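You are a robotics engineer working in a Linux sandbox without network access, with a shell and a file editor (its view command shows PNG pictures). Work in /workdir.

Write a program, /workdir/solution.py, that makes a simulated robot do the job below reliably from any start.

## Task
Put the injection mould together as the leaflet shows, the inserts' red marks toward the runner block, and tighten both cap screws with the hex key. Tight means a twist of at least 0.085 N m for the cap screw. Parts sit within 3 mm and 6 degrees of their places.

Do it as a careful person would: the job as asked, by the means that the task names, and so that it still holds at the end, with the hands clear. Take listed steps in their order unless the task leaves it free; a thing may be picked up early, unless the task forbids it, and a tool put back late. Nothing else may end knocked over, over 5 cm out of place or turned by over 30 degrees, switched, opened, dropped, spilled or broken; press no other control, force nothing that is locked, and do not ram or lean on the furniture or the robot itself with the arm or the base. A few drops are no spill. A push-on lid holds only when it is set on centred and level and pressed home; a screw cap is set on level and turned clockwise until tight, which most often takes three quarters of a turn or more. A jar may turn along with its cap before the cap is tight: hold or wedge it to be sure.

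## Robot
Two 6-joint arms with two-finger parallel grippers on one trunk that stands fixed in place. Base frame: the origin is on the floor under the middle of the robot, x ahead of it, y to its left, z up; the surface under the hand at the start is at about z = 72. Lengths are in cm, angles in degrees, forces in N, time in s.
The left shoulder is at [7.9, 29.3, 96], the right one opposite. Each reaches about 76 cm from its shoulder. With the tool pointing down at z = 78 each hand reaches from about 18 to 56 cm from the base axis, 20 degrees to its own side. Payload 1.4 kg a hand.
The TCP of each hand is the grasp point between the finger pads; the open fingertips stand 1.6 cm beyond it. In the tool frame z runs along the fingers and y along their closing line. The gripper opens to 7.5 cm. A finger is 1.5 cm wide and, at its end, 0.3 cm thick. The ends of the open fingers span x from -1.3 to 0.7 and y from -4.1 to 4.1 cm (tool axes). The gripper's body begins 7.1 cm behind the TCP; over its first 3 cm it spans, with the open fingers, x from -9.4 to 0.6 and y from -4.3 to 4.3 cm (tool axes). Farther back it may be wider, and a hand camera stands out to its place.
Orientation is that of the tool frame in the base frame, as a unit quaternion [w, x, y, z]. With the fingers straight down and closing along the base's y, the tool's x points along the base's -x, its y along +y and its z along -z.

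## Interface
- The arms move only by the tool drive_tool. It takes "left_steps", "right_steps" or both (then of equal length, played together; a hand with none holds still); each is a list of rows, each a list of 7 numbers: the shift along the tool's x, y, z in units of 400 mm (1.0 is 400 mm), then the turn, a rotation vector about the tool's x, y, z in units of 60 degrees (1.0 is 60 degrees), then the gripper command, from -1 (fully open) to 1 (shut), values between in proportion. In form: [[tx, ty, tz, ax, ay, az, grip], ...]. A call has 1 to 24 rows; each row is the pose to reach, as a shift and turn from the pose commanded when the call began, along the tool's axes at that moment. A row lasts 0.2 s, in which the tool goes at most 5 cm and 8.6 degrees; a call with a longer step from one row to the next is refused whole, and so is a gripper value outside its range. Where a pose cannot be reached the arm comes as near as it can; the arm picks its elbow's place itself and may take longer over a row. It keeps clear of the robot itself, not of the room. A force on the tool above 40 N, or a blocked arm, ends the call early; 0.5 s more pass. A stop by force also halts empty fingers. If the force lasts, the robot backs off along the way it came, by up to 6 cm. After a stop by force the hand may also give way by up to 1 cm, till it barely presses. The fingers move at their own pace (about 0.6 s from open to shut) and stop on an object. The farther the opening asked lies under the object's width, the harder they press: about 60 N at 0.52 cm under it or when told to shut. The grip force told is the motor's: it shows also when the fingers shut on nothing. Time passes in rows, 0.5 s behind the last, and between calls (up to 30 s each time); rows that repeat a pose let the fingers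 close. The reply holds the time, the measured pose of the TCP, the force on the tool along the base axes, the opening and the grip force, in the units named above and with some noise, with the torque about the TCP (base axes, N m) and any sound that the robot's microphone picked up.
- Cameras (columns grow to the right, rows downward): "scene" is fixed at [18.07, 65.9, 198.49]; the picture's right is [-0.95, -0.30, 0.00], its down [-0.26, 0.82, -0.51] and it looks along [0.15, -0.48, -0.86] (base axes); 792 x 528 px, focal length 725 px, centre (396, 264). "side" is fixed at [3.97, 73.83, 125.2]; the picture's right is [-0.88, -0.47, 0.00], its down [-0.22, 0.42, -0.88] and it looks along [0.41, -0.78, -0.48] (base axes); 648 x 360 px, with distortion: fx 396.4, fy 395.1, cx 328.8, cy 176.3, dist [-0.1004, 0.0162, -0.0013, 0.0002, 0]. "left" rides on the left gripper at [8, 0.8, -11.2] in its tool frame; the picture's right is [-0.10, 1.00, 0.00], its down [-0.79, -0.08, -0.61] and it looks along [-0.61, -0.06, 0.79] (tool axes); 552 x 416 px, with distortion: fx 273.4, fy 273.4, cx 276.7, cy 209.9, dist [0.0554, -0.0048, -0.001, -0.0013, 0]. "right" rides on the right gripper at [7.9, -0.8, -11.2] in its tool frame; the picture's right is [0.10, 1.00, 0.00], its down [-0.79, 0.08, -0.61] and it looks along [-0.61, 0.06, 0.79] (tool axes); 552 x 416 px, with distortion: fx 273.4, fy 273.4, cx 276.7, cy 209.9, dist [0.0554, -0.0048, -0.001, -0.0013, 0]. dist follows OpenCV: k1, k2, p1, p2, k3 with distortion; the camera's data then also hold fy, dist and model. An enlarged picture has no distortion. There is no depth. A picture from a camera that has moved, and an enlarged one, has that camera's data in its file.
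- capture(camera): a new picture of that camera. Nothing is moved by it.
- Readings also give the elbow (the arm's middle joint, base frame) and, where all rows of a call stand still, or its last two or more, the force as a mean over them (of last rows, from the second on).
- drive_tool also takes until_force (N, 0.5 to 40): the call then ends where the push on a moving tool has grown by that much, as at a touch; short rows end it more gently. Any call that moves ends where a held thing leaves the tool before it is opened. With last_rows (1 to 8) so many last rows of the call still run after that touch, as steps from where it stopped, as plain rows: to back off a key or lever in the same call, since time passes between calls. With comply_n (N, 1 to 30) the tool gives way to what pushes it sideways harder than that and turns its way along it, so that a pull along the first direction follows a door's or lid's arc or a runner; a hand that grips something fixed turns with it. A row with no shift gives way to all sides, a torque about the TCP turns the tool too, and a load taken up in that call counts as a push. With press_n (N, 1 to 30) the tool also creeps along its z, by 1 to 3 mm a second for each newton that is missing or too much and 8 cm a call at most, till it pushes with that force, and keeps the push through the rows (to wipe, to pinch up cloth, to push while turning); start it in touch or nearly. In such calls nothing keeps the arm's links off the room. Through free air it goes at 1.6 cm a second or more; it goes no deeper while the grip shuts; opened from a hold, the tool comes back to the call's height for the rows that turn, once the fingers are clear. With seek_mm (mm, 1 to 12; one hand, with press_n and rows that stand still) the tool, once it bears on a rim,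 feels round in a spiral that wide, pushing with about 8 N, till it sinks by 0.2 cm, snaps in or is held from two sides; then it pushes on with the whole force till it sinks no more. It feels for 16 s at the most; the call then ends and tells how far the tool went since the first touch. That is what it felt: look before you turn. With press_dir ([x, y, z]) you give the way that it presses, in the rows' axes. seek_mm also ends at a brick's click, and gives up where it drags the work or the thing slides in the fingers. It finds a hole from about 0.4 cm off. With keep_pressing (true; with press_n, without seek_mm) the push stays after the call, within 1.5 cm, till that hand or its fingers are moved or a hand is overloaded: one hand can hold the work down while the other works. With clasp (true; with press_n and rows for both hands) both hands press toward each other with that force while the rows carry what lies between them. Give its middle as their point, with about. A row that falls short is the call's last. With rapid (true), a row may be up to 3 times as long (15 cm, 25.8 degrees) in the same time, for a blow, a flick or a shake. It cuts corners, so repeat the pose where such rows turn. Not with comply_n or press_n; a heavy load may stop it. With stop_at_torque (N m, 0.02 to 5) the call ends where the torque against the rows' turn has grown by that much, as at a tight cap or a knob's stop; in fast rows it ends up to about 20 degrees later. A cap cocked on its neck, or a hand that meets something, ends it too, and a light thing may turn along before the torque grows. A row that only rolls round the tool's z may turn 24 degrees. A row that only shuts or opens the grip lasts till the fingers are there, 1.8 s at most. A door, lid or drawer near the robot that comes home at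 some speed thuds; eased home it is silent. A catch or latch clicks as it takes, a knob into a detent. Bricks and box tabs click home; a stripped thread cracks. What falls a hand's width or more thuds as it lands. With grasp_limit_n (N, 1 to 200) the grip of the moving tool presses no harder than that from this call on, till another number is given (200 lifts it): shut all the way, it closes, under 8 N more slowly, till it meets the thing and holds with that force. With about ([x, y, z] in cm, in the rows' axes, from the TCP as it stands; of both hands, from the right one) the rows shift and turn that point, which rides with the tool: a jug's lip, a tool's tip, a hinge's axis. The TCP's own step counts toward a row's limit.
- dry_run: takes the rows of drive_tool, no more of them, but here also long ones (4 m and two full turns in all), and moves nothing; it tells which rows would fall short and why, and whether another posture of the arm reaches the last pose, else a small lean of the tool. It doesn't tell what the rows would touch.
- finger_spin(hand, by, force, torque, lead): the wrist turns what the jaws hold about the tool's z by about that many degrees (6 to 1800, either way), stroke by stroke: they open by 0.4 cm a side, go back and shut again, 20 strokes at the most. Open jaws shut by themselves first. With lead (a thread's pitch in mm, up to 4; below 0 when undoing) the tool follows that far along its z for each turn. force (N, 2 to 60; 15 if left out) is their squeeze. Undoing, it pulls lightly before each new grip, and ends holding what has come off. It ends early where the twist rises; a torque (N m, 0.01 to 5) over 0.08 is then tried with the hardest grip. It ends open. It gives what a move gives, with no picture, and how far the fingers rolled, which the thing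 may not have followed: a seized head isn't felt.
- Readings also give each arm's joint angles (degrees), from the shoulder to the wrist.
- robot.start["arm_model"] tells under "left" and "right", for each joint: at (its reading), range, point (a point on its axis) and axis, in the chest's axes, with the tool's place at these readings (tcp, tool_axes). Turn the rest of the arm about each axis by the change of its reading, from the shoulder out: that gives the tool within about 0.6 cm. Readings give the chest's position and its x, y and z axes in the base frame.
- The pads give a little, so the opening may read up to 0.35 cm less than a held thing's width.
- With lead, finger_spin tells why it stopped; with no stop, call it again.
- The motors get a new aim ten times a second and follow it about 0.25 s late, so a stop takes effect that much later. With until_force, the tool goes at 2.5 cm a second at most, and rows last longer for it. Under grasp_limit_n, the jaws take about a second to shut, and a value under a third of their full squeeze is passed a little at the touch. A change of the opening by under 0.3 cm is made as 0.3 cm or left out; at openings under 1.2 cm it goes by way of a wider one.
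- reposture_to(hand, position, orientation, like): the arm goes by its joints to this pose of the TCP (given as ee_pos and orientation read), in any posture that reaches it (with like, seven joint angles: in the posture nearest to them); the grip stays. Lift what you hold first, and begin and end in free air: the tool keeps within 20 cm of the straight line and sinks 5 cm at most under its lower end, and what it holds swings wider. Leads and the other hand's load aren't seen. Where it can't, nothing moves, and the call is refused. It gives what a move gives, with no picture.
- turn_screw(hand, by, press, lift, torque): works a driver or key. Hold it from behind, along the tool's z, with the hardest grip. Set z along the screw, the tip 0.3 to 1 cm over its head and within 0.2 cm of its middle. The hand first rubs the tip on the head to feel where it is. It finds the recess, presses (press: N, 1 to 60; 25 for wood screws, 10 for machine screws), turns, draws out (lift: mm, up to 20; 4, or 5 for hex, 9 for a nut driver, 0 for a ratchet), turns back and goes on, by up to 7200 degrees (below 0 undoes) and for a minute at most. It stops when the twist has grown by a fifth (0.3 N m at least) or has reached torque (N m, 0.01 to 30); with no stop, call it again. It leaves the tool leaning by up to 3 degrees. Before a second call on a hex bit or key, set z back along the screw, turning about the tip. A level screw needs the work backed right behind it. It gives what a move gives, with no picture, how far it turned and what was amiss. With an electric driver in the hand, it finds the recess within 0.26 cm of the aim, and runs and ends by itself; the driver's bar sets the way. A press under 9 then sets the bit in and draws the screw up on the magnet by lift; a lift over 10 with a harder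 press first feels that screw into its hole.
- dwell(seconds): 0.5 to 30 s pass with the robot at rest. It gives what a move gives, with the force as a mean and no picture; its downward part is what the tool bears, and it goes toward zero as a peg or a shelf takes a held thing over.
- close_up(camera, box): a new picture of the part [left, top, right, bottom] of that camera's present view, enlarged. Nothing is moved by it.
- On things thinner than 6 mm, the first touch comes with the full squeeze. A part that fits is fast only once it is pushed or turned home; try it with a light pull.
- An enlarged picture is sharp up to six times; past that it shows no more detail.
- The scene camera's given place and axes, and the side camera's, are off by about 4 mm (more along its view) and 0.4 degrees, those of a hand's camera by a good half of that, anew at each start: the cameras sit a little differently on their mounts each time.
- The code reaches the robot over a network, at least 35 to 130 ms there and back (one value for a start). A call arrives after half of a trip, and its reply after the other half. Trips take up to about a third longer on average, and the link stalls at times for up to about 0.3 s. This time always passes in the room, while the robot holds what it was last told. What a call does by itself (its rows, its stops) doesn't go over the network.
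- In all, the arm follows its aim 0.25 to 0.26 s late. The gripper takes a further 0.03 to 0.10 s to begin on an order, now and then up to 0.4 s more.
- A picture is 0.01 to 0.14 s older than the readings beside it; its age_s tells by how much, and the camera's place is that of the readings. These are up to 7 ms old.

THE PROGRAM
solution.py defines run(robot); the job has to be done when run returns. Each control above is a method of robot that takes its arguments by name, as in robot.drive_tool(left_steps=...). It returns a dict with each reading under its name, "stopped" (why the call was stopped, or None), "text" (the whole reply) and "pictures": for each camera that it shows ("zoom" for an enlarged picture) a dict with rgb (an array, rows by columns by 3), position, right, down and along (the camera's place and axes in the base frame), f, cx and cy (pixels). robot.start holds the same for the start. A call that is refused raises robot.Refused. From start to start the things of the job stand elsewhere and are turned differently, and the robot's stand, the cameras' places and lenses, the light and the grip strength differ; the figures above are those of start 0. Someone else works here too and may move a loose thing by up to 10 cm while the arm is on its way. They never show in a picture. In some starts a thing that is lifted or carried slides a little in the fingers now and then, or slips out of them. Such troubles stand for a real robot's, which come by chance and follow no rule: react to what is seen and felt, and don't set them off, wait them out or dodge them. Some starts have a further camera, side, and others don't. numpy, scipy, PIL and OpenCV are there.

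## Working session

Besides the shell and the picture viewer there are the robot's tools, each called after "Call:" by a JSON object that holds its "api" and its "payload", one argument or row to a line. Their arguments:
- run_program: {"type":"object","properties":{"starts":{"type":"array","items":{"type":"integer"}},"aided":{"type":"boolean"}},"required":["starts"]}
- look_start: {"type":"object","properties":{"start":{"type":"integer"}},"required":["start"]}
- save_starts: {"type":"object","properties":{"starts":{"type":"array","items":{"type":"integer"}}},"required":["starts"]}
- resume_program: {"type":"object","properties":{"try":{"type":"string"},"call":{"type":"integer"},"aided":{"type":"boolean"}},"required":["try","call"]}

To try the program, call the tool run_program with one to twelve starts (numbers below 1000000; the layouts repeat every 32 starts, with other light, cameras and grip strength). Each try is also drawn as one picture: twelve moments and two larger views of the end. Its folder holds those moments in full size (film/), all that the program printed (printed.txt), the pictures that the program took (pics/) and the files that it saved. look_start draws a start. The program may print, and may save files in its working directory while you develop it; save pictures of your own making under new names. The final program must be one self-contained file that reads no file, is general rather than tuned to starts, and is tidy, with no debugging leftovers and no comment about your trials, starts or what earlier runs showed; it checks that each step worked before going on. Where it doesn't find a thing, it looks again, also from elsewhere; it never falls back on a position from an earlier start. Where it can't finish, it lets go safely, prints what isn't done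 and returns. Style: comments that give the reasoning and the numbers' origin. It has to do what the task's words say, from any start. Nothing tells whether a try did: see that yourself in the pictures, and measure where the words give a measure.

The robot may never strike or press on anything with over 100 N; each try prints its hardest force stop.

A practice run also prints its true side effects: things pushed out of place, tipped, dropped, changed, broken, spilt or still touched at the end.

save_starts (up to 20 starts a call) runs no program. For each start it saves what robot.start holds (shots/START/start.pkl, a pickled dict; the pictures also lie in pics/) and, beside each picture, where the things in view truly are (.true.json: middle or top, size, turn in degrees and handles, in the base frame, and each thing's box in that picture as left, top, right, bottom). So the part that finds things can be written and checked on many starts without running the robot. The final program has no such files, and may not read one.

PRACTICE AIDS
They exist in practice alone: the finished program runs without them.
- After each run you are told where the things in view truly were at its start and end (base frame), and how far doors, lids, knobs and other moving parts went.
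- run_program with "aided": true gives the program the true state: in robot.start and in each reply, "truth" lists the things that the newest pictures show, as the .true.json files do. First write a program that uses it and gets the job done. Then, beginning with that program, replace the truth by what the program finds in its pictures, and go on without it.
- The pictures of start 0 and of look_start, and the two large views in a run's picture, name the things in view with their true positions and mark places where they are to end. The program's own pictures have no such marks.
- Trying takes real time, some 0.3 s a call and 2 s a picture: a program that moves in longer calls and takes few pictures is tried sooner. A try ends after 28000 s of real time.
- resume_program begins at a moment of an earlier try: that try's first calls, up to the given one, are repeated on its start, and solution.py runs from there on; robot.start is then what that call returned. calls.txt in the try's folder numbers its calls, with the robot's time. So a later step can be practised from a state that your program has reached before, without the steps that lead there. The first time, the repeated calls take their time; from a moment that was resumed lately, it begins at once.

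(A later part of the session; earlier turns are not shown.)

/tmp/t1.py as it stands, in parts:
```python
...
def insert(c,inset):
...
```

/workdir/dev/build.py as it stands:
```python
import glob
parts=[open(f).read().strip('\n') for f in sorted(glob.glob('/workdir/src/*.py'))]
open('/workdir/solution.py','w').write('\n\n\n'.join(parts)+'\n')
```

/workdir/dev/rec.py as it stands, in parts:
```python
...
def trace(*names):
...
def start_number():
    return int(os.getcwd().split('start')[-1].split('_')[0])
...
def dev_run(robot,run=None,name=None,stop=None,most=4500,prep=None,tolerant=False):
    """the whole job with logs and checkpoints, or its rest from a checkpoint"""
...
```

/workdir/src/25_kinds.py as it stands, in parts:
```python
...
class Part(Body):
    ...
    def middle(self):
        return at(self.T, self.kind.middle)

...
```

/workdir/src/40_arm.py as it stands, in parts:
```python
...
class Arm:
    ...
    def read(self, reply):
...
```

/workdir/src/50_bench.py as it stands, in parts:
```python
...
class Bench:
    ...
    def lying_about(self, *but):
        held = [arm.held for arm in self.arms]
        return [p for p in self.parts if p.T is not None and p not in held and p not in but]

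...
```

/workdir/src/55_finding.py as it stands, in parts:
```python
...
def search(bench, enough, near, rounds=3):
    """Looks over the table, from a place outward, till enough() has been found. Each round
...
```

```bash
cd /workdir && sed -n 1100,1185p runs/048_start117/log.txt | cut -c1-150 | grep -v -E "^    (follow|jerk)" | head -50; sed -n 365,392p runs/048_start117/calls.txt | cut -c1-110; echo; grep -n -E "CHECKPOINT|DROP|PRINT" runs/048_start109/log.txt | head -20;  grep -n -E "CHECKPOINT|DROP|PRINT" runs/048_start111/log.txt | head
```

```text
  look  right t=404.4 ok=True 169/169 [-0.01  0.   -0.    0.01  0.01 -0.03]
  track #846 runner block True 0.83/277 [-0.01  0.04 -0.04  0.16  0.59  0.11]
CHECKPOINT 2 call 350
=== STEP 3 fitting a cavity insert t 404.4 call 350 cpu 39
PLAN cavity insert [16.18 39.93  1.21] [('left', 110, 30, (np.float64(6.000000000000001), np.float64(6.000000000000001)), array([-11.,  -1.,   0.]), '
PLAN cavity insert [-12.12  48.87   0.4 ] [('left', 48, 0, (np.float64(6.0), np.float64(6.0)), array([-11.,   6.,   0.]), ''), ('right', 80, 0, (np.fl
> take cavity insert
  look #847 left t=421.0 ok=True 134/135 [ 0.2  -0.   -0.08 -0.15 -0.03  0.1 ]
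  track #848 cavity insert True 0.94/424 [ 0.04  0.07 -0.06  0.09 -0.14  0.04]
  track #849 cavity insert True 0.95/430 [ 0.17 -0.02 -0.07 -0.01 -0.14  0.09]
  track #850 cavity insert True 0.96/408 [ 0.06 -0.06 -0.08  0.03 -0.15  0.06]
  track #851 cavity insert True 0.96/421 [ 0.   -0.16 -0.06 -0.03 -0.17 -0.01]
  track #852 cavity insert True 0.95/429 [-0.1  -0.14 -0.05 -0.05 -0.18 -0.09]
  track #853 cavity insert True 0.96/430 [ 0.02 -0.14 -0.02 -0.09 -0.19  0.01]
  track #854 cavity insert True 0.96/431 [ 0.03 -0.03 -0.04 -0.05 -0.17  0.04]
  track #855 cavity insert True 0.93/379 [ 0.    0.02 -0.02  0.04  0.    0.04]
> lay_down
DROP cavity insert row 9 [15.21 40.3   6.06]
PRINT the cavity insert has slipped out of the fingers
> recover cavity insert
  look #856 left t=446.4 ok=True 123/123 [-0.09 -0.04  0.09 -0.05  0.19 -0.14]
> search
  look #857 left t=449.9 ok=True 457/484 [-0.01  0.02 -0.07 -0.04 -0.05  0.16]
  track #858 cavity insert False 0.23/312 [0. 0. 0. 0. 0. 0.]
  track #859 cavity insert True 0.96/308 [-0.23  0.33  0.38  0.13 -0.1   3.07]
  track #860 cavity insert True 0.96/307 [ 0.01 -0.01 -0.02  0.15 -0.05  0.  ]
    certainty cavity insert 0.96 match 0.96 [14.11 29.47  1.18]
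  track #861 cavity insert True 0.70/345 [ 0.17  0.23 -0.39 -0.27  0.17 -3.  ]
  track #862 cavity insert True 0.70/344 [ 0.01  0.02 -0.02  0.09 -0.07 -0.04]
    certainty cavity insert 0.00 match 0.70 [14.18 29.48  1.23]
  track #863 cavity insert True 0.69/348 [ 0.23 -0.17 -0.39  0.15  0.27 -3.  ]
  track #864 cavity insert True 0.69/346 [ 0.02 -0.01 -0.02 -0.06 -0.08 -0.04]
    certainty cavity insert 0.00 match 0.69 [14.18 29.48  1.23]
  track #865 cavity insert True 0.69/342 [-0.23  0.17 -0.38 -0.19 -0.27 -2.97]
  track #866 cavity insert True 0.69/341 [-0.02  0.01 -0.02  0.11  0.06 -0.07]
    certainty cavity insert 0.00 match 0.69 [14.19 29.48  1.22]
  track #867 cavity insert True 0.71/360 [-0.17 -0.23 -0.39  0.3  -0.18 -2.99]
  track #868 cavity insert True 0.71/358 [-0.01 -0.02 -0.02 -0.08  0.08 -0.05]
    certainty cavity insert 0.00 match 0.71 [14.18 29.48  1.22]
> second_look cavity insert
  look #869 left t=455.7 ok=True 404/442 [-0.06 -0.13  0.06  0.09  0.14 -0.04]
  track #870 cavity insert True 0.96/307 [-0.    0.01  0.01 -0.03 -0.04 -0.  ]
    certainty cavity insert 0.96 match 0.96 [14.13 29.47  1.16]
  track #871 cavity insert True 0.99/407 [0.   0.   0.   0.01 0.03 0.01]
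    certainty cavity insert 0.99 match 0.99 [14.14 29.47  1.15]
  track #872 cavity insert True 0.70/344 [ 0.    0.   -0.    0.07  0.04  0.03]
    certainty cavity insert 0.00 match 0.70 [14.14 29.47  1.28]
  track #873 cavity insert True 0.81/453 [-0.01  0.01 -0.01 -0.04 -0.02  0.02]
    certainty cavity insert 0.00 match 0.81 [14.13 29.48  1.28]
  track #874 cavity insert True 0.70/357 [-0.   -0.   -0.   -0.05 -0.04  0.03]
365 426.9 s close_up
366 428.2 s drive_tool
367 429.0 s reposture_to
368 429.1 s close_up
369 430.2 s drive_tool
370 430.4 s close_up
371 431.4 s drive_tool
372 431.6 s close_up
373 432.9 s drive_tool
374 433.8 s drive_tool
375 436.0 s drive_tool
376 436.1 s close_up
377 439.3 s drive_tool
378 440.3 s drive_tool
379 442.3 s drive_tool
380 443.2 s reposture_to
381 444.4 s drive_tool
382 446.4 s drive_tool
383 446.6 s capture
384 449.0 s drive_tool
385 449.9 s reposture_to
386 450.0 s capture
387 451.5 s close_up
388 451.7 s close_up
389 454.9 s drive_tool
390 455.7 s reposture_to
391 455.8 s capture
392 456.0 s close_up

510:CHECKPOINT 0 call 118
557:CHECKPOINT 1 call 158
572:DROP runner block row 7 [-15.52   3.53   6.61]
573:PRINT the runner block has slipped out of the fingers
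675:CHECKPOINT 2 call 239
695:DROP cavity insert row 11 [-15.8   40.24   6.43]
696:PRINT the cavity insert has slipped out of the fingers
791:CHECKPOINT 3 call 310
861:CHECKPOINT 4 call 380
881:DROP core pin row 13 [-1.55 16.52  6.71]
882:PRINT the core pin has slipped out of the fingers
1466:CHECKPOINT 5 call 946
1544:CHECKPOINT 6 call 1023
1623:CHECKPOINT 7 call 1097
2208:PRINT no core pin is to be found
2292:CHECKPOINT 9 call 1646
2355:CHECKPOINT 10 call 1695
2429:CHECKPOINT 11 call 1763
2443:DROP guide pillar row 4 [ 9.23 38.58  8.84]
2444:PRINT the guide pillar has slipped out of the fingers
668:CHECKPOINT 0 call 195
691:DROP brass sprue pin row 9 [ 2.07 25.08  7.92]
692:PRINT the brass sprue pin has slipped out of the fingers
758:CHECKPOINT 1 call 268
767:PRINT the runner block isn't where it was
1615:PRINT no runner block is to be found
1661:CHECKPOINT 3 call 1274
1728:CHECKPOINT 4 call 1340
1769:CHECKPOINT 5 call 1374
1790:DROP core pin row 4 [-3.03 43.36  5.83]
```

```bash
cd /workdir && sed -n 862,886p runs/048_start109/log.txt | cut -c1-140 | grep -v -E "^    (follow|jerk)"; sed -n 396,410p runs/048_start109/calls.txt
cat > solution.py <<'E'
import sys
sys.path.insert(0,'/workdir/dev')
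import rec, numpy as np
rec.trace('take','lay_down','seat','line_up','try_rim','press_down','recover','search','second_look','put_aside','seen_in_mould','twirl','work_key')
def lose(name,x,y):
    def prep(b):
        p=min((p for p in b.lying_about() if p.kind.name==name and not p.fitted),key=lambda p:np.hypot(*(p.middle()[:2]-(x,y))))
        p.T,p.lost=None,True
        for a in b.arms: a.held=None;a.grip=float(np.clip(1-a.opening/3.75,-1,1))
    return prep
def run(robot):
    n=rec.start_number()
    if n==117: rec.dev_run(robot,'048_start117','2',stop=5,most=900,prep=lose('cavity insert',16.18,39.93))
    if n==109: rec.dev_run(robot,'048_start109','4',stop=9,most=1200,prep=lose('core pin',-1.6,16.5))
    if n==111: rec.dev_run(robot,'048_start111','1',stop=3,most=900)
E
```

```text
=== STEP 5 fitting a core pin t 486.8 call 380 cpu 33
PLAN core pin [-2.38 45.54  0.4 ] [('left', 0, 0, (2.6, 2.6), array([-11.,  20.,   0.]), ''), ('right', 0, 0, (2.6, 2.6), array([ 0.85, -4.3
PLAN core pin [ 4.92 34.8   1.2 ] [('left', 3, 15, (2.6, 2.6), array([-11.,  20.,   0.]), ''), ('right', 0, 0, (2.6, 2.6), array([ 0.85, -4.
PLAN core pin [18.53 39.19  0.4 ] [('left', 4, 30, (2.6, 2.6), array([-11.,  13.,   0.]), ''), ('right', 0, 0, (2.6, 2.6), array([ 0.85, -4.
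PLAN core pin [-1.62 16.51  1.2 ] [('right', 0, 0, (2.6, 2.6), array([ 0.85, -4.3 ,  2.6 ]), '')]
> take core pin
  look #510 right t=493.2 ok=True 270/272 [ 0.09 -0.05  0.01  0.05  0.03  0.  ]
  track #511 core pin True 0.93/150 [ 0.02  0.07  0.02  0.11  0.25 -0.01]
  track #512 core pin True 0.88/163 [-0.03  0.    0.05  0.17  0.43 -0.06]
  track #513 core pin True 0.92/163 [-0.06 -0.05  0.04  0.17  0.33 -0.05]
  track #514 core pin True 0.83/172 [ 0.01  0.06  0.06  0.21  0.45 -0.01]
  track #515 core pin True 0.88/169 [-0.07  0.03  0.04  0.22  0.51 -0.07]
  track #516 core pin True 0.81/54 [ 0.03  0.    0.   -0.02 -0.29 -0.  ]
DROP core pin row 13 [-1.55 16.52  6.71]
PRINT the core pin has slipped out of the fingers
> recover core pin
  look #517 right t=515.3 ok=True 636/676 [-0.11  0.02  0.01  0.07 -0.09 -0.13]
> search
396 504.4 s drive_tool
397 504.5 s close_up
398 508.4 s drive_tool
399 509.5 s drive_tool
400 511.3 s drive_tool
401 512.2 s reposture_to
402 513.2 s drive_tool
403 515.3 s drive_tool
404 515.4 s capture
405 520.7 s drive_tool
406 521.5 s reposture_to
407 521.7 s capture
408 522.0 s close_up
409 524.3 s drive_tool
410 525.1 s reposture_to
```

Call:
{"api": "resume_program", "payload": {
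  "try": "048_start117",
  "call": 382,
  "aided": true
}}

```text
start 117: the program ran to its end; ended at 674 s after 191 calls; force stops 0; side effects: none; picture: runs/049_start117/film.png
truly, at the start (base frame, cm): guide pillar middle [59.0, 29.5, 76.0], turned -90.0 degrees; guide pillar middle [59.0, 25.0, 76.0], turned -90.0 degrees; guide pillar middle [59.0, 20.5, 76.0], turned -90.0 degrees; guide pillar middle [59.0, 16.0, 76.0], turned -90.0 degrees; brass sprue pin middle [51.5, 15.6, 74.9], turned -90.0 degrees; runner block middle [44.8, 29.0, 74.0], turned -105.0 degrees; cavity insert middle [37.2, 39.4, 73.2], turned -47.0 degrees; cavity insert middle [65.6, 30.5, 74.0], turned 78.0 degrees; core pin middle [62.9, 11.3, 74.1], turned 27.0 degrees; core pin middle [38.3, 4.6, 74.1], turned -4.0 degrees; core pin middle [47.0, 14.7, 74.1], turned -14.0 degrees; core pin middle [51.5, 37.9, 73.3], turned 58.0 degrees; mould plate middle [58.7, -39.3, 73.5], turned -102.0 degrees; sprue bush middle [42.0, -40.0, 75.4], turned -90.0 degrees; locating ring middle [72.4, -35.9, 72.5], turned -52.0 degrees; cap screw middle [44.6, -51.8, 73.1], turned -76.0 degrees
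truly, at the end (base frame, cm): guide pillar middle [59.0, 29.5, 76.0], turned -90.0 degrees; guide pillar middle [59.0, 25.0, 76.0], turned -90.0 degrees; guide pillar middle [59.0, 20.5, 76.0], turned -90.0 degrees; guide pillar middle [59.0, 16.0, 76.0], turned -90.0 degrees; brass sprue pin middle [49.5, -9.5, 75.0], turned -45.0 degrees; runner block middle [49.5, -9.5, 75.6], turned -90.0 degrees; cavity insert middle [49.5, -13.1, 75.6], turned -90.0 degrees; cavity insert middle [49.5, -5.9, 75.6], turned 90.0 degrees; core pin middle [62.9, 11.3, 74.1], turned 27.0 degrees; core pin middle [38.3, 4.6, 74.1], turned -4.0 degrees; core pin middle [47.0, 14.7, 74.1], turned -14.0 degrees; core pin middle [51.5, 37.9, 73.3], turned 58.0 degrees; mould plate middle [58.7, -39.3, 73.5], turned -102.0 degrees; sprue bush middle [42.0, -40.0, 75.4], turned -90.0 degrees; locating ring middle [72.4, -35.9, 72.5], turned -52.0 degrees; cap screw middle [44.6, -51.8, 73.1], turned -76.0 degrees
 ["the cavity insert isn't in its place", 'The mould is together, and both cap screws are tight.'] 2 2
```

Call:
{"api": "resume_program", "payload": {
  "try": "048_start109",
  "call": 403,
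  "aided": true
}}

```text
start 109: the program ran to its end; ended at 923 s after 314 calls; force stops 0; side effects: none; picture: runs/050_start109/film.png
truly, at the start (base frame, cm): guide pillar middle [54.0, 19.5, 76.0], turned -90.0 degrees; guide pillar middle [54.0, 15.0, 76.0], turned -90.0 degrees; guide pillar middle [54.0, 10.5, 76.0], turned -90.0 degrees; guide pillar middle [54.0, 6.0, 76.0], turned -90.0 degrees; brass sprue pin middle [46.5, 5.6, 74.9], turned -90.0 degrees; runner block middle [28.6, -16.2, 74.0], turned 174.0 degrees; cavity insert middle [28.8, 20.6, 74.0], turned 147.0 degrees; cavity insert middle [59.7, 12.9, 74.0], turned 93.0 degrees; core pin middle [42.1, 26.0, 73.3], turned 143.0 degrees; core pin middle [49.4, 15.3, 74.1], turned -84.0 degrees; core pin middle [63.2, 19.7, 73.3], turned 77.0 degrees; core pin middle [42.8, -3.0, 74.1], turned 172.0 degrees; mould plate middle [58.7, -54.1, 73.5], turned 39.0 degrees; sprue bush middle [37.0, -50.0, 75.4], turned -90.0 degrees; locating ring middle [41.6, -58.7, 73.3], turned -14.0 degrees; cap screw middle [54.4, -30.4, 73.2], turned 104.0 degrees
truly, at the end (base frame, cm): guide pillar middle [54.0, 19.5, 76.0], turned -90.0 degrees; guide pillar middle [54.0, 15.0, 76.0], turned -90.0 degrees; guide pillar middle [54.0, 10.5, 76.0], turned -90.0 degrees; guide pillar middle [54.0, 6.0, 76.0], turned -90.0 degrees; brass sprue pin middle [44.5, -19.5, 75.0], turned -165.0 degrees; runner block middle [44.4, -19.5, 75.6], turned 90.0 degrees; cavity insert middle [44.5, -23.1, 75.6], turned -90.0 degrees; cavity insert middle [44.4, -15.9, 75.6], turned 90.0 degrees; core pin middle [45.3, -23.8, 76.7], turned 84.0 degrees; core pin middle [45.3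, -15.3, 76.7], turned 125.0 degrees; core pin middle [43.6, -23.8, 76.7], turned -1.0 degrees; core pin middle [43.6, -15.2, 76.7], turned -95.0 degrees; mould plate middle [58.7, -54.1, 73.5], turned 39.0 degrees; sprue bush middle [37.0, -50.0, 75.4], turned -90.0 degrees; locating ring middle [41.6, -58.7, 73.3], turned -14.0 degrees; cap screw middle [54.4, -30.4, 73.2], turned 104.0 degrees
 ['The mould is together, and both cap screws are tight.'] 1 1
```

Call:
{"api": "resume_program", "payload": {
  "try": "048_start111",
  "call": 268,
  "aided": true
}}

```text
start 111: the program ran to its end; ended at 499 s after 120 calls; force stops 0; side effects: none; picture: runs/051_start111/film.png
truly, at the start (base frame, cm): guide pillar middle [54.0, 19.5, 76.0], turned -90.0 degrees; guide pillar middle [54.0, 15.0, 76.0], turned -90.0 degrees; guide pillar middle [54.0, 10.5, 76.0], turned -90.0 degrees; guide pillar middle [54.0, 6.0, 76.0], turned -90.0 degrees; brass sprue pin middle [46.5, 5.6, 74.9], turned -90.0 degrees; runner block middle [63.7, 18.8, 73.1], turned 13.0 degrees; cavity insert middle [31.4, -4.8, 74.0], turned 147.0 degrees; cavity insert middle [55.0, -12.5, 74.0], turned 145.0 degrees; core pin middle [28.2, 13.3, 73.3], turned -178.0 degrees; core pin middle [64.6, 6.5, 73.3], turned 163.0 degrees; core pin middle [64.2, 4.3, 73.3], turned 10.0 degrees; core pin middle [41.3, 24.0, 73.3], turned -94.0 degrees; mould plate middle [55.0, -46.5, 73.5], turned -88.0 degrees; sprue bush middle [37.0, -50.0, 75.4], turned -90.0 degrees; locating ring middle [42.0, -39.0, 73.3], turned 29.0 degrees; cap screw middle [46.0, -61.7, 73.2], turned -84.0 degrees
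truly, at the end (base frame, cm): guide pillar middle [54.0, 19.5, 76.0], turned -90.0 degrees; guide pillar middle [54.0, 15.0, 76.0], turned -90.0 degrees; guide pillar middle [54.0, 10.5, 76.0], turned -90.0 degrees; guide pillar middle [54.0, 6.0, 76.0], turned -90.0 degrees; brass sprue pin middle [44.5, -19.5, 75.0], turned 15.0 degrees; runner block middle [44.5, -19.5, 75.6], turned 90.0 degrees; cavity insert middle [31.4, -4.8, 74.0], turned 147.0 degrees; cavity insert middle [55.0, -12.5, 74.0], turned 145.0 degrees; core pin middle [64.6, 6.5, 73.3], turned 163.0 degrees; core pin middle [64.2, 4.3, 73.3], turned 10.0 degrees; mould plate middle [55.0, -46.5, 73.5], turned -88.0 degrees; sprue bush middle [37.0, -50.0, 75.4], turned -90.0 degrees; locating ring middle [42.0, -39.0, 73.3], turned 29.0 degrees; cap screw middle [46.0, -61.7, 73.2], turned -84.0 degrees; cap screw middle [34.9, -37.0, 73.2], turned -36.0 degrees; hex key middle [45.3, -48.5, 74.4], turned -90.0 degrees
 ["the runner block isn't where it was", 'The mould is together, and both cap screws are tight.'] 2 2
```

```bash
cd /workdir && ./p dev/build.py && cp solution.py /tmp/solution_1425.py && ./p - <<'E'
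import ast,re,collections
src=open('/workdir/solution.py').read();t=ast.parse(src)
names=[n.name for n in ast.walk(t) if isinstance(n,(ast.FunctionDef,ast.ClassDef))]+[x.id for n in t.body if isinstance(n,ast.Assign) for g in n.targets for x in ast.walk(g) if isinstance(x,ast.Name)]
print('unused',[n for n in set(names) if len(re.findall(r'\b'+n+r'\b',src))<2])
attrs=collections.Counter(n.attr for n in ast.walk(t) if isinstance(n,ast.Attribute) and isinstance(n.ctx,ast.Load))
print('attrs never read',{n.attr for n in ast.walk(t) if isinstance(n,ast.Attribute) and isinstance(n.ctx,ast.Store) and not attrs[n.attr]})
print(len(src.splitlines()),max(map(len,src.splitlines())))
print([l for l in src.splitlines() if re.search(r'truth|debug|trial|start \d|open\(|pickle|TODO',l)])
E
```

```text
unused []
attrs never read set()
2536 143
[]
```

Call:
{"api": "run_program", "payload": {
  "starts": [128,129,130,131,132,133,134,135,136,137,138,139],
  "aided": false
}}

```text
start 128: the program ran to its end; ended at 47 s after 84 calls; force stops 0; side effects: none; picture: runs/052_start128/film.png
truly, at the start (base frame, cm): guide pillar middle [49.0, 24.5, 76.0], turned -90.0 degrees; guide pillar middle [49.0, 20.0, 76.0], turned -90.0 degrees; guide pillar middle [49.0, 15.5, 76.0], turned -90.0 degrees; guide pillar middle [49.0, 11.0, 76.0], turned -90.0 degrees; brass sprue pin middle [41.5, 10.6, 74.9], turned -90.0 degrees; runner block middle [53.2, 7.0, 74.0], turned -175.0 degrees; cavity insert middle [34.0, 34.3, 73.2], turned -102.0 degrees; cavity insert middle [54.4, 21.2, 74.0], turned -73.0 degrees; core pin middle [30.2, 8.7, 74.1], turned 115.0 degrees; core pin middle [54.7, 30.9, 73.3], turned -41.0 degrees; core pin middle [31.3,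 25.0, 74.1], turned -170.0 degrees; core pin middle [22.0, 5.7, 73.3], turned 125.0 degrees; mould plate middle [52.6, -28.0, 73.5], turned 85.0 degrees; sprue bush middle [32.0, -45.0, 75.4], turned -90.0 degrees; locating ring middle [28.1, -63.5, 72.5], turned 159.0 degrees; cap screw middle [54.1, -47.0, 73.2], turned 37.0 degrees
truly, at the end (base frame, cm): guide pillar middle [49.0, 24.5, 76.0], turned -90.0 degrees; guide pillar middle [49.0, 20.0, 76.0], turned -90.0 degrees; guide pillar middle [49.0, 15.5, 76.0], turned -90.0 degrees; guide pillar middle [49.0, 11.0, 76.0], turned -90.0 degrees; brass sprue pin middle [41.5, 10.6, 74.9], turned -90.0 degrees; runner block middle [53.2, 7.0, 74.0], turned -175.0 degrees; cavity insert middle [34.0, 34.3, 73.2], turned -102.0 degrees; cavity insert middle [54.4, 21.2, 74.0], turned -73.0 degrees; core pin middle [30.2, 8.7, 74.1], turned 115.0 degrees; core pin middle [54.7, 30.9, 73.3], turned -41.0 degrees; core pin middle [31.3, 25.0, 74.1], turned -170.0 degrees; core pin middle [22.0, 5.7, 73.3], turned 125.0 degrees; mould plate middle [52.6, -28.0, 73.5], turned 85.0 degrees; sprue bush middle [32.0, -45.0, 75.4], turned -90.0 degrees; locating ring middle [28.1, -63.5, 72.5], turned 159.0 degrees; cap screw middle [54.1, -47.0, 73.2], turned 37.0 degrees
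the left arm is caught on something
the left arm is caught on something
the left arm is caught on something
the left arm is caught on something
the left arm is caught on something
the left arm is caught on something
the left arm is caught on something
the left arm is caught on something
the left arm is caught on something
the left arm is caught on something
the left arm is caught on something
the left arm is caught on something
the left arm is caught on something
the left arm is caught on something
the left arm is caught on something
the left arm is caught on something
the left arm is caught on something
the left arm is caught on something
the left arm is caught on something
the left arm is caught on something
the left arm is caught on something
the left arm is caught on something
the left arm is caught on something
the left arm is caught on something
the left arm is caught on something
the left arm is caught on something
the left arm is caught on something
the left arm is caught on something
the left arm is caught on something
the left arm is caught on something
the left arm is caught on something
the left arm is caught on something
the left arm is caught on something
the left arm is caught on something
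the left arm is caught on something
the left arm is caught on something
the left hand's camera doesn't make out the station
Not done: looking the table over; fitting a brass sprue pin; fitting a runner block; fitting a cavity insert; fitting a cavity insert; fitting a core pin; fitting a core pin; fitting a core pin; fitting a core pin; fitting a guide pillar; fitting a guide pillar; fitting a guide pillar; fitting a guide pillar; fitting a mould plate; fitting a cap screw; fitting a cap screw; running the cap screws down; fitting a sprue bush; fitting a locating ring; tightening a cap screw; tightening a cap screw; laying the hex key on its rests

start 129: the program ran to its end; ended at 2820 s after 2216 calls; force stops 0; side effects: none; picture: runs/052_start129/film.png
truly, at the start (base frame, cm): guide pillar middle [54.0, 14.5, 76.0], turned -90.0 degrees; guide pillar middle [54.0, 10.0, 76.0], turned -90.0 degrees; guide pillar middle [54.0, 5.5, 76.0], turned -90.0 degrees; guide pillar middle [54.0, 1.0, 76.0], turned -90.0 degrees; brass sprue pin middle [46.5, 0.6, 74.9], turned -90.0 degrees; runner block middle [33.7, -7.0, 74.0], turned -153.0 degrees; cavity insert middle [35.1, 9.6, 74.0], turned 145.0 degrees; cavity insert middle [27.6, -17.6, 73.8], turned -120.0 degrees; core pin middle [38.3, 19.7, 73.3], turned -116.0 degrees; core pin middle [63.3, 17.4, 73.3], turned 161.0 degrees; core pin middle [48.4, -4.3, 74.1], turned 13.0 degrees; core pin middle [37.3, -9.5, 74.1], turned 10.0 degrees; mould plate middle [58.7, -59.8, 73.5], turned -33.0 degrees; sprue bush middle [37.0, -55.0, 75.4], turned -90.0 degrees; locating ring middle [48.6, -74.8, 72.5], turned -170.0 degrees; cap screw middle [52.6, -40.1, 73.2], turned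 -52.0 degrees
truly, at the end (base frame, cm): guide pillar middle [43.0, -15.5, 76.2], turned -116.0 degrees; guide pillar middle [43.0, -33.5, 76.2], turned 105.0 degrees; guide pillar middle [46.2, -15.5, 76.2], turned 135.0 degrees; guide pillar middle [46.1, -33.5, 76.2], turned -115.0 degrees; brass sprue pin middle [44.5, -24.5, 75.0], turned -135.0 degrees; runner block middle [44.5, -24.4, 75.6], turned 90.0 degrees; cavity insert middle [44.5, -20.9, 75.6], turned 90.0 degrees; cavity insert middle [44.6, -28.1, 75.6], turned -90.0 degrees; core pin middle [43.7, -20.2, 76.7], turned 165.0 degrees; core pin middle [43.7, -28.8, 76.7], turned 80.0 degrees; core pin middle [45.4, -28.8, 76.7], turned 108.0 degrees; core pin middle [45.4, -20.2, 76.7], turned -105.0 degrees; mould plate middle [44.6, -24.4, 77.5], turned 90.0 degrees; sprue bush middle [44.6, -24.4, 78.2], turned 2.0 degrees; locating ring middle [44.5, -24.4, 78.7], turned -37.0 degrees; cap screw middle [44.6, -17.5, 76.9], turned 84.0 degrees
The mould is together, and both cap screws are tight.

start 130: the program ran to its end; ended at 2046 s after 1588 calls; force stops 0; side effects: none; picture: runs/052_start130/film.png
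truly, at the start (base frame, cm): guide pillar middle [54.0, 24.5, 76.0], turned -90.0 degrees; guide pillar middle [54.0, 20.0, 76.0], turned -90.0 degrees; guide pillar middle [54.0, 15.5, 76.0], turned -90.0 degrees; guide pillar middle [54.0, 11.0, 76.0], turned -90.0 degrees; brass sprue pin middle [46.5, 10.6, 74.9], turned -90.0 degrees; runner block middle [53.4, 0.3, 74.0], turned -157.0 degrees; cavity insert middle [43.4, 29.9, 73.7], turned -147.0 degrees; cavity insert middle [40.6, 12.7, 74.0], turned -41.0 degrees; core pin middle [51.1, 16.6, 74.1], turned -55.0 degrees; core pin middle [35.8, 7.3, 74.1], turned 15.0 degrees; core pin middle [55.9, 32.2, 73.3], turned 4.0 degrees; core pin middle [57.2, 15.3, 74.1], turned 85.0 degrees; mould plate middle [54.2, -23.7, 73.5], turned -92.0 degrees; sprue bush middle [37.0, -45.0, 75.4], turned -90.0 degrees; locating ring middle [31.1, -43.0, 73.3], turned -13.0 degrees; cap screw middle [41.7, -29.9, 73.2], turned 137.0 degrees
truly, at the end (base frame, cm): guide pillar middle [42.9, -5.5, 76.2], turned -114.0 degrees; guide pillar middle [42.9, -23.5, 76.2], turned -75.0 degrees; guide pillar middle [46.1, -5.5, 76.2], turned 105.0 degrees; guide pillar middle [46.1, -23.5, 76.2], turned 165.0 degrees; brass sprue pin middle [44.5, -14.5, 75.0], turned -105.0 degrees; runner block middle [44.5, -14.5, 75.6], turned -90.0 degrees; cavity insert middle [44.5, -18.1, 75.6], turned -90.0 degrees; cavity insert middle [44.5, -10.9, 75.6], turned 90.0 degrees; core pin middle [43.6, -18.8, 76.7], turned -139.0 degrees; core pin middle [45.3, -18.8, 76.7], turned 55.0 degrees; core pin middle [43.6, -10.2, 76.7], turned -34.0 degrees; core pin middle [45.3, -10.2, 76.7], turned -1.0 degrees; mould plate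 middle [44.5, -14.4, 77.5], turned 90.0 degrees; sprue bush middle [44.5, -14.4, 78.2], turned 7.0 degrees; locating ring middle [44.4, -14.4, 78.7], turned 79.0 degrees; cap screw middle [44.5, -21.5, 76.9], turned 96.0 degrees
The mould is together, and both cap screws are tight.

start 131: the program ran to its end; ended at 2566 s after 1995 calls; force stops 0; side effects: none; picture: runs/052_start131/film.png
truly, at the start (base frame, cm): guide pillar middle [49.0, 24.5, 76.0], turned -90.0 degrees; guide pillar middle [49.0, 20.0, 76.0], turned -90.0 degrees; guide pillar middle [49.0, 15.5, 76.0], turned -90.0 degrees; guide pillar middle [49.0, 11.0, 76.0], turned -90.0 degrees; brass sprue pin middle [41.5, 10.6, 74.9], turned -90.0 degrees; runner block middle [52.6, -5.9, 74.0], turned 141.0 degrees; cavity insert middle [30.1, 35.8, 73.2], turned -29.0 degrees; cavity insert middle [29.0, -7.7, 74.0], turned 62.0 degrees; core pin middle [58.2, 23.5, 72.4], turned 110.0 degrees; core pin middle [50.6, 0.5, 74.1], turned -119.0 degrees; core pin middle [34.3, 26.1, 74.1], turned -32.0 degrees; core pin middle [53.2, 16.6, 74.1], turned -101.0 degrees; mould plate middle [50.0, -41.5, 73.5], turned -88.0 degrees; sprue bush middle [32.0, -45.0, 75.4], turned -90.0 degrees; locating ring middle [27.3, -55.4, 73.3], turned 178.0 degrees; cap screw middle [25.8, -29.8, 73.2], turned 12.0 degrees
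truly, at the end (base frame, cm): guide pillar middle [37.9, -5.5, 76.2], turned 135.0 degrees; guide pillar middle [37.9, -23.5, 76.2], turned -81.0 degrees; guide pillar middle [41.1, -5.5, 76.2], turned -45.0 degrees; guide pillar middle [41.1, -23.5, 76.2], turned 135.0 degrees; brass sprue pin middle [39.5, -14.5, 75.0], turned -165.0 degrees; runner block middle [39.5, -14.5, 75.6], turned 90.0 degrees; cavity insert middle [39.5, -10.9, 75.6], turned 90.0 degrees; cavity insert middle [39.5, -18.1, 75.6], turned -90.0 degrees; core pin middle [38.6, -18.8, 76.7], turned 75.0 degrees; core pin middle [40.3, -18.9, 76.7], turned 107.0 degrees; core pin middle [40.3, -10.2, 76.7], turned 164.0 degrees; core pin middle [38.6, -10.2, 76.7], turned 19.0 degrees; mould plate middle [39.4, -14.6, 77.5], turned 90.0 degrees; sprue bush middle [39.3, -14.7, 78.2], turned 16.0 degrees; locating ring middle [39.3, -14.7, 78.7], turned -41.0 degrees; cap screw middle [39.5, -7.5, 76.9], turned -54.0 degrees
The mould is together, and both cap screws are tight.

start 132: the program ran to its end; ended at 2065 s after 1521 calls; force stops 0; side effects: none; picture: runs/052_start132/film.png
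truly, at the start (base frame, cm): guide pillar middle [54.0, 19.5, 76.0], turned -90.0 degrees; guide pillar middle [54.0, 15.0, 76.0], turned -90.0 degrees; guide pillar middle [54.0, 10.5, 76.0], turned -90.0 degrees; guide pillar middle [54.0, 6.0, 76.0], turned -90.0 degrees; brass sprue pin middle [46.5, 5.6, 74.9], turned -90.0 degrees; runner block middle [27.7, -13.8, 73.8], turned 138.0 degrees; cavity insert middle [30.8, 12.1, 74.0], turned 10.0 degrees; cavity insert middle [29.3, 26.7, 73.2], turned -176.0 degrees; core pin middle [48.7, 26.9, 73.3], turned 60.0 degrees; core pin middle [53.9, -8.0, 74.1], turned 11.0 degrees; core pin middle [59.7, -9.5, 74.1], turned 81.0 degrees; core pin middle [34.8, -2.0, 74.1], turned -8.0 degrees; mould plate middle [43.5, -64.9, 73.3], turned -160.0 degrees; sprue bush middle [37.0, -50.0, 75.4], turned -90.0 degrees; locating ring middle [28.9, -44.1, 73.3], turned -48.0 degrees; cap screw middle [43.3, -40.9, 73.2], turned 113.0 degrees
truly, at the end (base frame, cm): guide pillar middle [42.9, -10.4, 76.2], turned -135.0 degrees; guide pillar middle [42.9, -28.4, 76.2], turned -75.0 degrees; guide pillar middle [46.1, -10.4, 76.2], turned -108.0 degrees; guide pillar middle [46.1, -28.5, 76.2], turned 135.0 degrees; brass sprue pin middle [44.5, -19.5, 75.0], turned 75.0 degrees; runner block middle [44.5, -19.5, 75.6], turned 90.0 degrees; cavity insert middle [44.5, -15.9, 75.6], turned 90.0 degrees; cavity insert middle [44.6, -23.1, 75.6], turned -90.0 degrees; core pin middle [43.7, -15.2, 76.7], turned -15.0 degrees; core pin middle [45.4, -23.8, 76.7], turned 163.0 degrees; core pin middle [43.7, -23.7, 76.7], turned 62.0 degrees; core pin middle [45.4, -15.2, 76.7], turned -123.0 degrees; mould plate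 middle [44.6, -19.4, 77.5], turned 90.0 degrees; sprue bush middle [44.6, -19.3, 78.2], turned 4.0 degrees; locating ring middle [44.5, -19.4, 78.7], turned 67.0 degrees; cap screw middle [44.6, -12.5, 76.9], turned 106.0 degrees
The mould is together, and both cap screws are tight.

start 133: the program ran to its end; ended at 2455 s after 1855 calls; force stops 0; side effects: none; picture: runs/052_start133/film.png
truly, at the start (base frame, cm): guide pillar middle [54.0, 14.5, 76.0], turned -90.0 degrees; guide pillar middle [54.0, 10.0, 76.0], turned -90.0 degrees; guide pillar middle [54.0, 5.5, 76.0], turned -90.0 degrees; guide pillar middle [54.0, 1.0, 76.0], turned -90.0 degrees; brass sprue pin middle [46.5, 0.6, 74.9], turned -90.0 degrees; runner block middle [61.2, 4.4, 74.0], turned -175.0 degrees; cavity insert middle [44.8, 25.7, 73.2], turned -156.0 degrees; cavity insert middle [38.7, -3.1, 74.0], turned 173.0 degrees; core pin middle [30.1, 18.1, 74.1], turned 93.0 degrees; core pin middle [60.9, -10.7, 74.1], turned 80.0 degrees; core pin middle [50.5, 12.9, 73.2], turned 98.0 degrees; core pin middle [60.8, -20.1, 74.1], turned -66.0 degrees; mould plate middle [56.4, -48.3, 73.5], turned -88.0 degrees; sprue bush middle [37.0, -55.0, 75.4], turned -90.0 degrees; locating ring middle [31.1, -44.1, 73.3], turned 102.0 degrees; cap screw middle [35.5, -39.4, 73.2], turned 171.0 degrees
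truly, at the end (base frame, cm): guide pillar middle [43.0, -15.5, 76.2], turned -121.0 degrees; guide pillar middle [43.0, -33.5, 76.2], turned -175.0 degrees; guide pillar middle [46.2, -15.5, 76.2], turned -135.0 degrees; guide pillar middle [46.2, -33.5, 76.2], turned -120.0 degrees; brass sprue pin middle [44.6, -24.4, 75.0], turned -135.0 degrees; runner block middle [44.5, -24.5, 75.6], turned 90.0 degrees; cavity insert middle [44.5, -20.9, 75.6], turned 90.0 degrees; cavity insert middle [44.6, -28.1, 75.6], turned -90.0 degrees; core pin middle [45.4, -28.8, 76.7], turned -72.0 degrees; core pin middle [43.7, -28.8, 76.7], turned 53.0 degrees; core pin middle [43.7, -20.2, 76.7], turned 120.0 degrees; core pin middle [45.4, -20.2, 76.7], turned 27.0 degrees; mould plate middle [44.7, -24.6, 77.5], turned -90.0 degrees; sprue bush middle [44.6, -24.6, 78.2], turned -11.0 degrees; locating ring middle [44.6, -24.6, 78.7], turned -128.0 degrees; cap screw middle [44.5, -17.5, 76.9], turned 111.0 degrees
The mould is together, and both cap screws are tight.

start 134: the program ran to its end; ended at 2725 s after 2070 calls; force stops 0; side effects: none; picture: runs/052_start134/film.png
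truly, at the start (base frame, cm): guide pillar middle [49.0, 29.5, 76.0], turned -90.0 degrees; guide pillar middle [49.0, 25.0, 76.0], turned -90.0 degrees; guide pillar middle [49.0, 20.5, 76.0], turned -90.0 degrees; guide pillar middle [49.0, 16.0, 76.0], turned -90.0 degrees; brass sprue pin middle [41.5, 15.6, 74.9], turned -90.0 degrees; runner block middle [58.1, 19.2, 73.2], turned -10.0 degrees; cavity insert middle [24.0, 2.5, 74.0], turned -67.0 degrees; cavity insert middle [25.3, 12.0, 74.0], turned -174.0 degrees; core pin middle [51.7, 29.5, 74.1], turned -151.0 degrees; core pin middle [47.1, 33.0, 74.1], turned 69.0 degrees; core pin middle [55.9, 28.3, 74.1], turned 46.0 degrees; core pin middle [51.6, 2.0, 74.1], turned -14.0 degrees; mould plate middle [54.6, -41.3, 73.5], turned 10.0 degrees; sprue bush middle [32.0, -40.0, 75.4], turned -90.0 degrees; locating ring middle [50.1, -30.8, 73.3], turned -36.0 degrees; cap screw middle [26.2, -54.6, 72.4], turned -149.0 degrees
truly, at the end (base frame, cm): guide pillar middle [41.1, -0.4, 76.2], turned -77.0 degrees; guide pillar middle [37.9, -18.4, 76.2], turned -135.0 degrees; guide pillar middle [41.1, -18.4, 76.2], turned -85.0 degrees; guide pillar middle [37.9, -0.4, 76.2], turned -165.0 degrees; brass sprue pin middle [39.5, -9.5, 75.0], turned -165.0 degrees; runner block middle [39.5, -9.5, 75.6], turned -90.0 degrees; cavity insert middle [39.5, -13.1, 75.6], turned -90.0 degrees; core pin middle [38.6, -5.1, 76.7], turned 74.0 degrees; core pin middle [40.3, -13.8, 76.7], turned -108.0 degrees; core pin middle [40.4, -5.2, 76.7], turned -2.0 degrees; core pin middle [38.7, -13.8, 76.7], turned -21.0 degrees; mould plate middle [39.4, -9.4, 77.5], turned 90.0 degrees; sprue bush middle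 [39.4, -9.4, 78.2], turned 19.0 degrees; locating ring middle [39.4, -9.5, 78.7], turned 69.0 degrees; cap screw middle [39.5, -16.5, 76.9], turned 49.0 degrees; cap screw middle [39.5, -2.5, 76.9], turned -174.0 degrees
the cavity insert isn't where it was
The mould is together, and both cap screws are tight.

start 135: the program ran to its end; ended at 2576 s after 2062 calls; force stops 0; side effects: none; picture: runs/052_start135/film.png
truly, at the start (base frame, cm): guide pillar middle [54.0, 34.5, 76.0], turned -90.0 degrees; guide pillar middle [54.0, 30.0, 76.0], turned -90.0 degrees; guide pillar middle [54.0, 25.5, 76.0], turned -90.0 degrees; guide pillar middle [54.0, 21.0, 76.0], turned -90.0 degrees; brass sprue pin middle [46.5, 20.6, 74.9], turned -90.0 degrees; runner block middle [34.8, 13.8, 74.0], turned 134.0 degrees; cavity insert middle [43.7, 12.5, 74.0], turned -160.0 degrees; cavity insert middle [53.7, 6.3, 74.0], turned 168.0 degrees; core pin middle [61.2, 33.2, 74.1], turned 39.0 degrees; core pin middle [32.1, 26.2, 74.1], turned 14.0 degrees; core pin middle [48.0, 42.2, 73.3], turned 55.0 degrees; core pin middle [55.8, 41.5, 73.3], turned 19.0 degrees; mould plate middle [55.0, -42.1, 73.5], turned -107.0 degrees; sprue bush middle [37.0, -35.0, 75.4], turned -90.0 degrees; locating ring middle [32.4, -36.5, 73.3], turned -158.0 degrees; cap screw middle [49.4, -23.0, 73.2], turned -90.0 degrees
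truly, at the end (base frame, cm): guide pillar middle [42.9, -13.4, 76.2], turned -135.0 degrees; guide pillar middle [46.1, 4.6, 76.2], turned -105.0 degrees; guide pillar middle [46.1, -13.4, 76.2], turned -76.0 degrees; guide pillar middle [42.9, 4.6, 76.2], turned -75.0 degrees; brass sprue pin middle [44.5, -4.5, 75.0], turned -165.0 degrees; runner block middle [44.5, -4.5, 75.6], turned 90.0 degrees; cavity insert middle [44.5, -0.8, 75.6], turned 90.0 degrees; cavity insert middle [44.5, -8.0, 75.6], turned -90.0 degrees; core pin middle [43.6, -0.1, 76.7], turned 24.0 degrees; core pin middle [45.4, -8.7, 76.7], turned -136.0 degrees; core pin middle [45.3, -0.1, 76.7], turned -48.0 degrees; core pin middle [43.7, -8.7, 76.7], turned 6.0 degrees; mould plate middle [44.5, -4.4, 77.5], turned 90.0 degrees; sprue bush middle [44.4, -4.3, 78.2], turned -42.0 degrees; locating ring middle [44.4, -4.4, 78.7], turned -69.0 degrees; cap screw middle [44.5, 2.5, 76.9], turned 171.0 degrees
The mould is together, and both cap screws are tight.

start 136: the program ran to its end; ended at 2419 s after 1752 calls; force stops 0; side effects: none; picture: runs/052_start136/film.png
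truly, at the start (base frame, cm): guide pillar middle [49.0, 24.5, 76.0], turned -90.0 degrees; guide pillar middle [49.0, 20.0, 76.0], turned -90.0 degrees; guide pillar middle [49.0, 15.5, 76.0], turned -90.0 degrees; guide pillar middle [49.0, 11.0, 76.0], turned -90.0 degrees; brass sprue pin middle [41.5, 10.6, 74.9], turned -90.0 degrees; runner block middle [49.7, 1.6, 74.0], turned 54.0 degrees; cavity insert middle [58.0, 14.4, 73.7], turned 162.0 degrees; cavity insert middle [57.9, 21.6, 73.7], turned 70.0 degrees; core pin middle [43.7, 27.9, 74.1], turned -179.0 degrees; core pin middle [56.4, -0.8, 74.1], turned 31.0 degrees; core pin middle [52.3, -14.6, 74.1], turned -88.0 degrees; core pin middle [24.0, 27.0, 74.1], turned -127.0 degrees; mould plate middle [51.0, -46.0, 73.5], turned -103.0 degrees; sprue bush middle [32.0, -45.0, 75.4], turned -90.0 degrees; locating ring middle [23.8, -52.7, 73.3], turned 30.0 degrees; cap screw middle [26.6, -21.9, 73.2], turned -119.0 degrees
truly, at the end (base frame, cm): guide pillar middle [37.9, -5.4, 76.2], turned 147.0 degrees; guide pillar middle [37.9, -23.4, 76.2], turned -91.0 degrees; guide pillar middle [41.1, -5.5, 76.2], turned 119.0 degrees; guide pillar middle [41.1, -23.5, 76.2], turned -93.0 degrees; brass sprue pin middle [39.5, -14.5, 75.0], turned -165.0 degrees; runner block middle [39.5, -14.5, 75.6], turned -90.0 degrees; cavity insert middle [39.5, -18.1, 75.6], turned -90.0 degrees; cavity insert middle [39.5, -10.8, 75.6], turned 90.0 degrees; core pin middle [40.3, -10.1, 76.7], turned 124.0 degrees; core pin middle [38.6, -18.8, 76.7], turned -121.0 degrees; core pin middle [40.3, -18.8, 76.7], turned -179.0 degrees; core pin middle [38.6, -10.1, 76.7], turned 136.0 degrees; mould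 plate middle [39.4, -14.4, 77.5], turned 90.0 degrees; sprue bush middle [39.4, -14.4, 78.2], turned 16.0 degrees; locating ring middle [39.3, -14.5, 78.7], turned 179.0 degrees; cap screw middle [39.5, -7.5, 76.9], turned -174.0 degrees
the runner block isn't where it was
the core pin isn't where it was
The mould is together, and both cap screws are tight.

start 137: the program ran to its end; ended at 2035 s after 1544 calls; force stops 0; side effects: none; picture: runs/052_start137/film.png
truly, at the start (base frame, cm): guide pillar middle [59.0, 24.5, 76.0], turned -90.0 degrees; guide pillar middle [59.0, 20.0, 76.0], turned -90.0 degrees; guide pillar middle [59.0, 15.5, 76.0], turned -90.0 degrees; guide pillar middle [59.0, 11.0, 76.0], turned -90.0 degrees; brass sprue pin middle [51.5, 10.6, 74.9], turned -90.0 degrees; runner block middle [42.9, 16.3, 74.0], turned 131.0 degrees; cavity insert middle [33.7, 18.2, 74.0], turned 43.0 degrees; cavity insert middle [59.8, -5.1, 74.0], turned 75.0 degrees; core pin middle [46.1, 5.9, 74.1], turned 28.0 degrees; core pin middle [31.7, -3.5, 73.3], turned 55.0 degrees; core pin middle [61.8, 0.1, 74.1], turned -87.0 degrees; core pin middle [42.2, 34.4, 73.3], turned -154.0 degrees; mould plate middle [53.5, -56.3, 73.5], turned -23.0 degrees; sprue bush middle [42.0, -45.0, 75.4], turned -90.0 degrees; locating ring middle [51.1, -37.2, 73.3], turned -45.0 degrees; cap screw middle [35.4, -32.4, 73.2], turned 57.0 degrees
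truly, at the end (base frame, cm): guide pillar middle [47.9, -5.5, 76.2], turned -134.0 degrees; guide pillar middle [47.9, -23.5, 76.2], turned -60.0 degrees; guide pillar middle [51.2, -5.5, 76.2], turned -114.0 degrees; guide pillar middle [51.1, -23.5, 76.2], turned 165.0 degrees; brass sprue pin middle [49.6, -14.5, 75.0], turned 2.0 degrees; runner block middle [49.5, -14.5, 75.6], turned -90.0 degrees; cavity insert middle [49.5, -18.1, 75.6], turned -90.0 degrees; cavity insert middle [49.5, -10.9, 75.6], turned 90.0 degrees; core pin middle [50.3, -10.2, 76.7], turned 155.0 degrees; core pin middle [50.3, -18.8, 76.7], turned 82.0 degrees; core pin middle [48.6, -10.2, 76.7], turned -145.0 degrees; core pin middle [48.7, -18.8, 76.7], turned 110.0 degrees; mould plate middle [49.5, -14.6, 77.5], turned 90.0 degrees; sprue bush middle [49.5, -14.5, 78.2], turned -57.0 degrees; locating ring middle [49.4, -14.6, 78.7], turned 0.0 degrees; cap screw middle [49.5, -21.5, 76.9], turned 111.0 degrees
The mould is together, and both cap screws are tight.

start 138: the program ran to its end; ended at 2169 s after 1686 calls; force stops 0; side effects: none; picture: runs/052_start138/film.png
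truly, at the start (base frame, cm): guide pillar middle [54.0, 29.5, 76.0], turned -90.0 degrees; guide pillar middle [54.0, 25.0, 76.0], turned -90.0 degrees; guide pillar middle [54.0, 20.5, 76.0], turned -90.0 degrees; guide pillar middle [54.0, 16.0, 76.0], turned -90.0 degrees; brass sprue pin middle [46.5, 15.6, 74.9], turned -90.0 degrees; runner block middle [43.6, 8.6, 74.0], turned -94.0 degrees; cavity insert middle [30.1, 15.4, 74.0], turned 55.0 degrees; cavity insert middle [59.0, 8.3, 74.0], turned 44.0 degrees; core pin middle [31.5, 35.0, 73.3], turned 129.0 degrees; core pin middle [37.2, 17.5, 74.1], turned 23.0 degrees; core pin middle [38.4, 13.7, 74.1], turned 18.0 degrees; core pin middle [51.9, 35.5, 73.3], turned -141.0 degrees; mould plate middle [54.5, -47.8, 73.5], turned -2.0 degrees; sprue bush middle [37.0, -40.0, 75.4], turned -90.0 degrees; locating ring middle [36.8, -25.9, 73.3], turned -113.0 degrees; cap screw middle [36.9, -13.2, 73.2], turned 92.0 degrees
truly, at the end (base frame, cm): guide pillar middle [42.9, -18.4, 76.2], turned -21.0 degrees; guide pillar middle [46.1, -0.4, 76.2], turned -146.0 degrees; guide pillar middle [46.1, -18.5, 76.2], turned -75.0 degrees; guide pillar middle [42.9, -0.4, 76.2], turned -86.0 degrees; brass sprue pin middle [44.5, -9.5, 75.0], turned -75.0 degrees; runner block middle [44.5, -9.5, 75.6], turned 90.0 degrees; cavity insert middle [44.5, -13.1, 75.6], turned -90.0 degrees; cavity insert middle [44.5, -5.8, 75.6], turned 90.0 degrees; core pin middle [43.6, -13.8, 76.7], turned 56.0 degrees; core pin middle [43.6, -5.1, 76.7], turned -106.0 degrees; core pin middle [45.3, -13.8, 76.7], turned -85.0 degrees; core pin middle [45.3, -5.1, 76.7], turned -165.0 degrees; mould plate middle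 [44.4, -9.4, 77.5], turned 90.0 degrees; sprue bush middle [44.4, -9.5, 78.2], turned 19.0 degrees; locating ring middle [44.3, -9.5, 78.7], turned 52.0 degrees; cap screw middle [44.5, -2.5, 76.9], turned 169.0 degrees
the guide pillar has slipped out of the fingers
the hex key doesn't go in
The mould is together, and both cap screws are tight.

start 139: the program ran to its end; ended at 3058 s after 2288 calls; force stops 0; side effects: none; picture: runs/052_start139/film.png
truly, at the start (base frame, cm): guide pillar middle [54.0, 19.5, 76.0], turned -90.0 degrees; guide pillar middle [54.0, 15.0, 76.0], turned -90.0 degrees; guide pillar middle [54.0, 10.5, 76.0], turned -90.0 degrees; guide pillar middle [54.0, 6.0, 76.0], turned -90.0 degrees; brass sprue pin middle [46.5, 5.6, 74.9], turned -90.0 degrees; runner block middle [33.3, 18.1, 74.0], turned 132.0 degrees; cavity insert middle [35.5, -4.3, 74.0], turned 91.0 degrees; cavity insert middle [31.5, 31.1, 73.2], turned 174.0 degrees; core pin middle [28.6, 9.7, 74.1], turned -89.0 degrees; core pin middle [61.7, 23.9, 73.3], turned -121.0 degrees; core pin middle [41.3, 15.4, 74.1], turned 19.0 degrees; core pin middle [29.4, -17.4, 74.1], turned 10.0 degrees; mould plate middle [60.6, -53.7, 73.5], turned -165.0 degrees; sprue bush middle [37.0, -50.0, 75.4], turned -90.0 degrees; locating ring middle [31.3, -46.5, 73.3], turned 133.0 degrees; cap screw middle [36.1, -59.8, 73.2], turned -171.0 degrees
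truly, at the end (base frame, cm): guide pillar middle [42.9, -10.4, 76.2], turned -153.0 degrees; guide pillar middle [42.9, -28.4, 76.2], turned 28.0 degrees; guide pillar middle [46.1, -10.4, 76.2], turned -116.0 degrees; guide pillar middle [46.1, -28.4, 76.2], turned -147.0 degrees; brass sprue pin middle [44.5, -19.5, 75.0], turned 75.0 degrees; runner block middle [44.5, -19.5, 75.6], turned 90.0 degrees; cavity insert middle [44.5, -23.1, 75.6], turned -90.0 degrees; cavity insert middle [44.5, -15.9, 75.6], turned 90.0 degrees; core pin middle [45.3, -23.8, 76.7], turned -169.0 degrees; core pin middle [43.6, -15.2, 76.7], turned 134.0 degrees; core pin middle [43.7, -23.8, 76.7], turned -13.0 degrees; core pin middle [45.3, -15.2, 76.7], turned -25.0 degrees; mould plate middle [44.4, -19.4, 77.5], turned 90.0 degrees; sprue bush middle [44.4, -19.4, 78.2], turned 3.0 degrees; locating ring middle [44.3, -19.4, 78.7], turned -136.0 degrees; cap screw middle [44.5, -26.5, 76.9], turned 99.0 degrees
the core pin doesn't go in
the mould plate has slipped out of the fingers
the mould plate has slipped out of the fingers
the hex key doesn't go in
The mould is together, and both cap screws are tight.
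```

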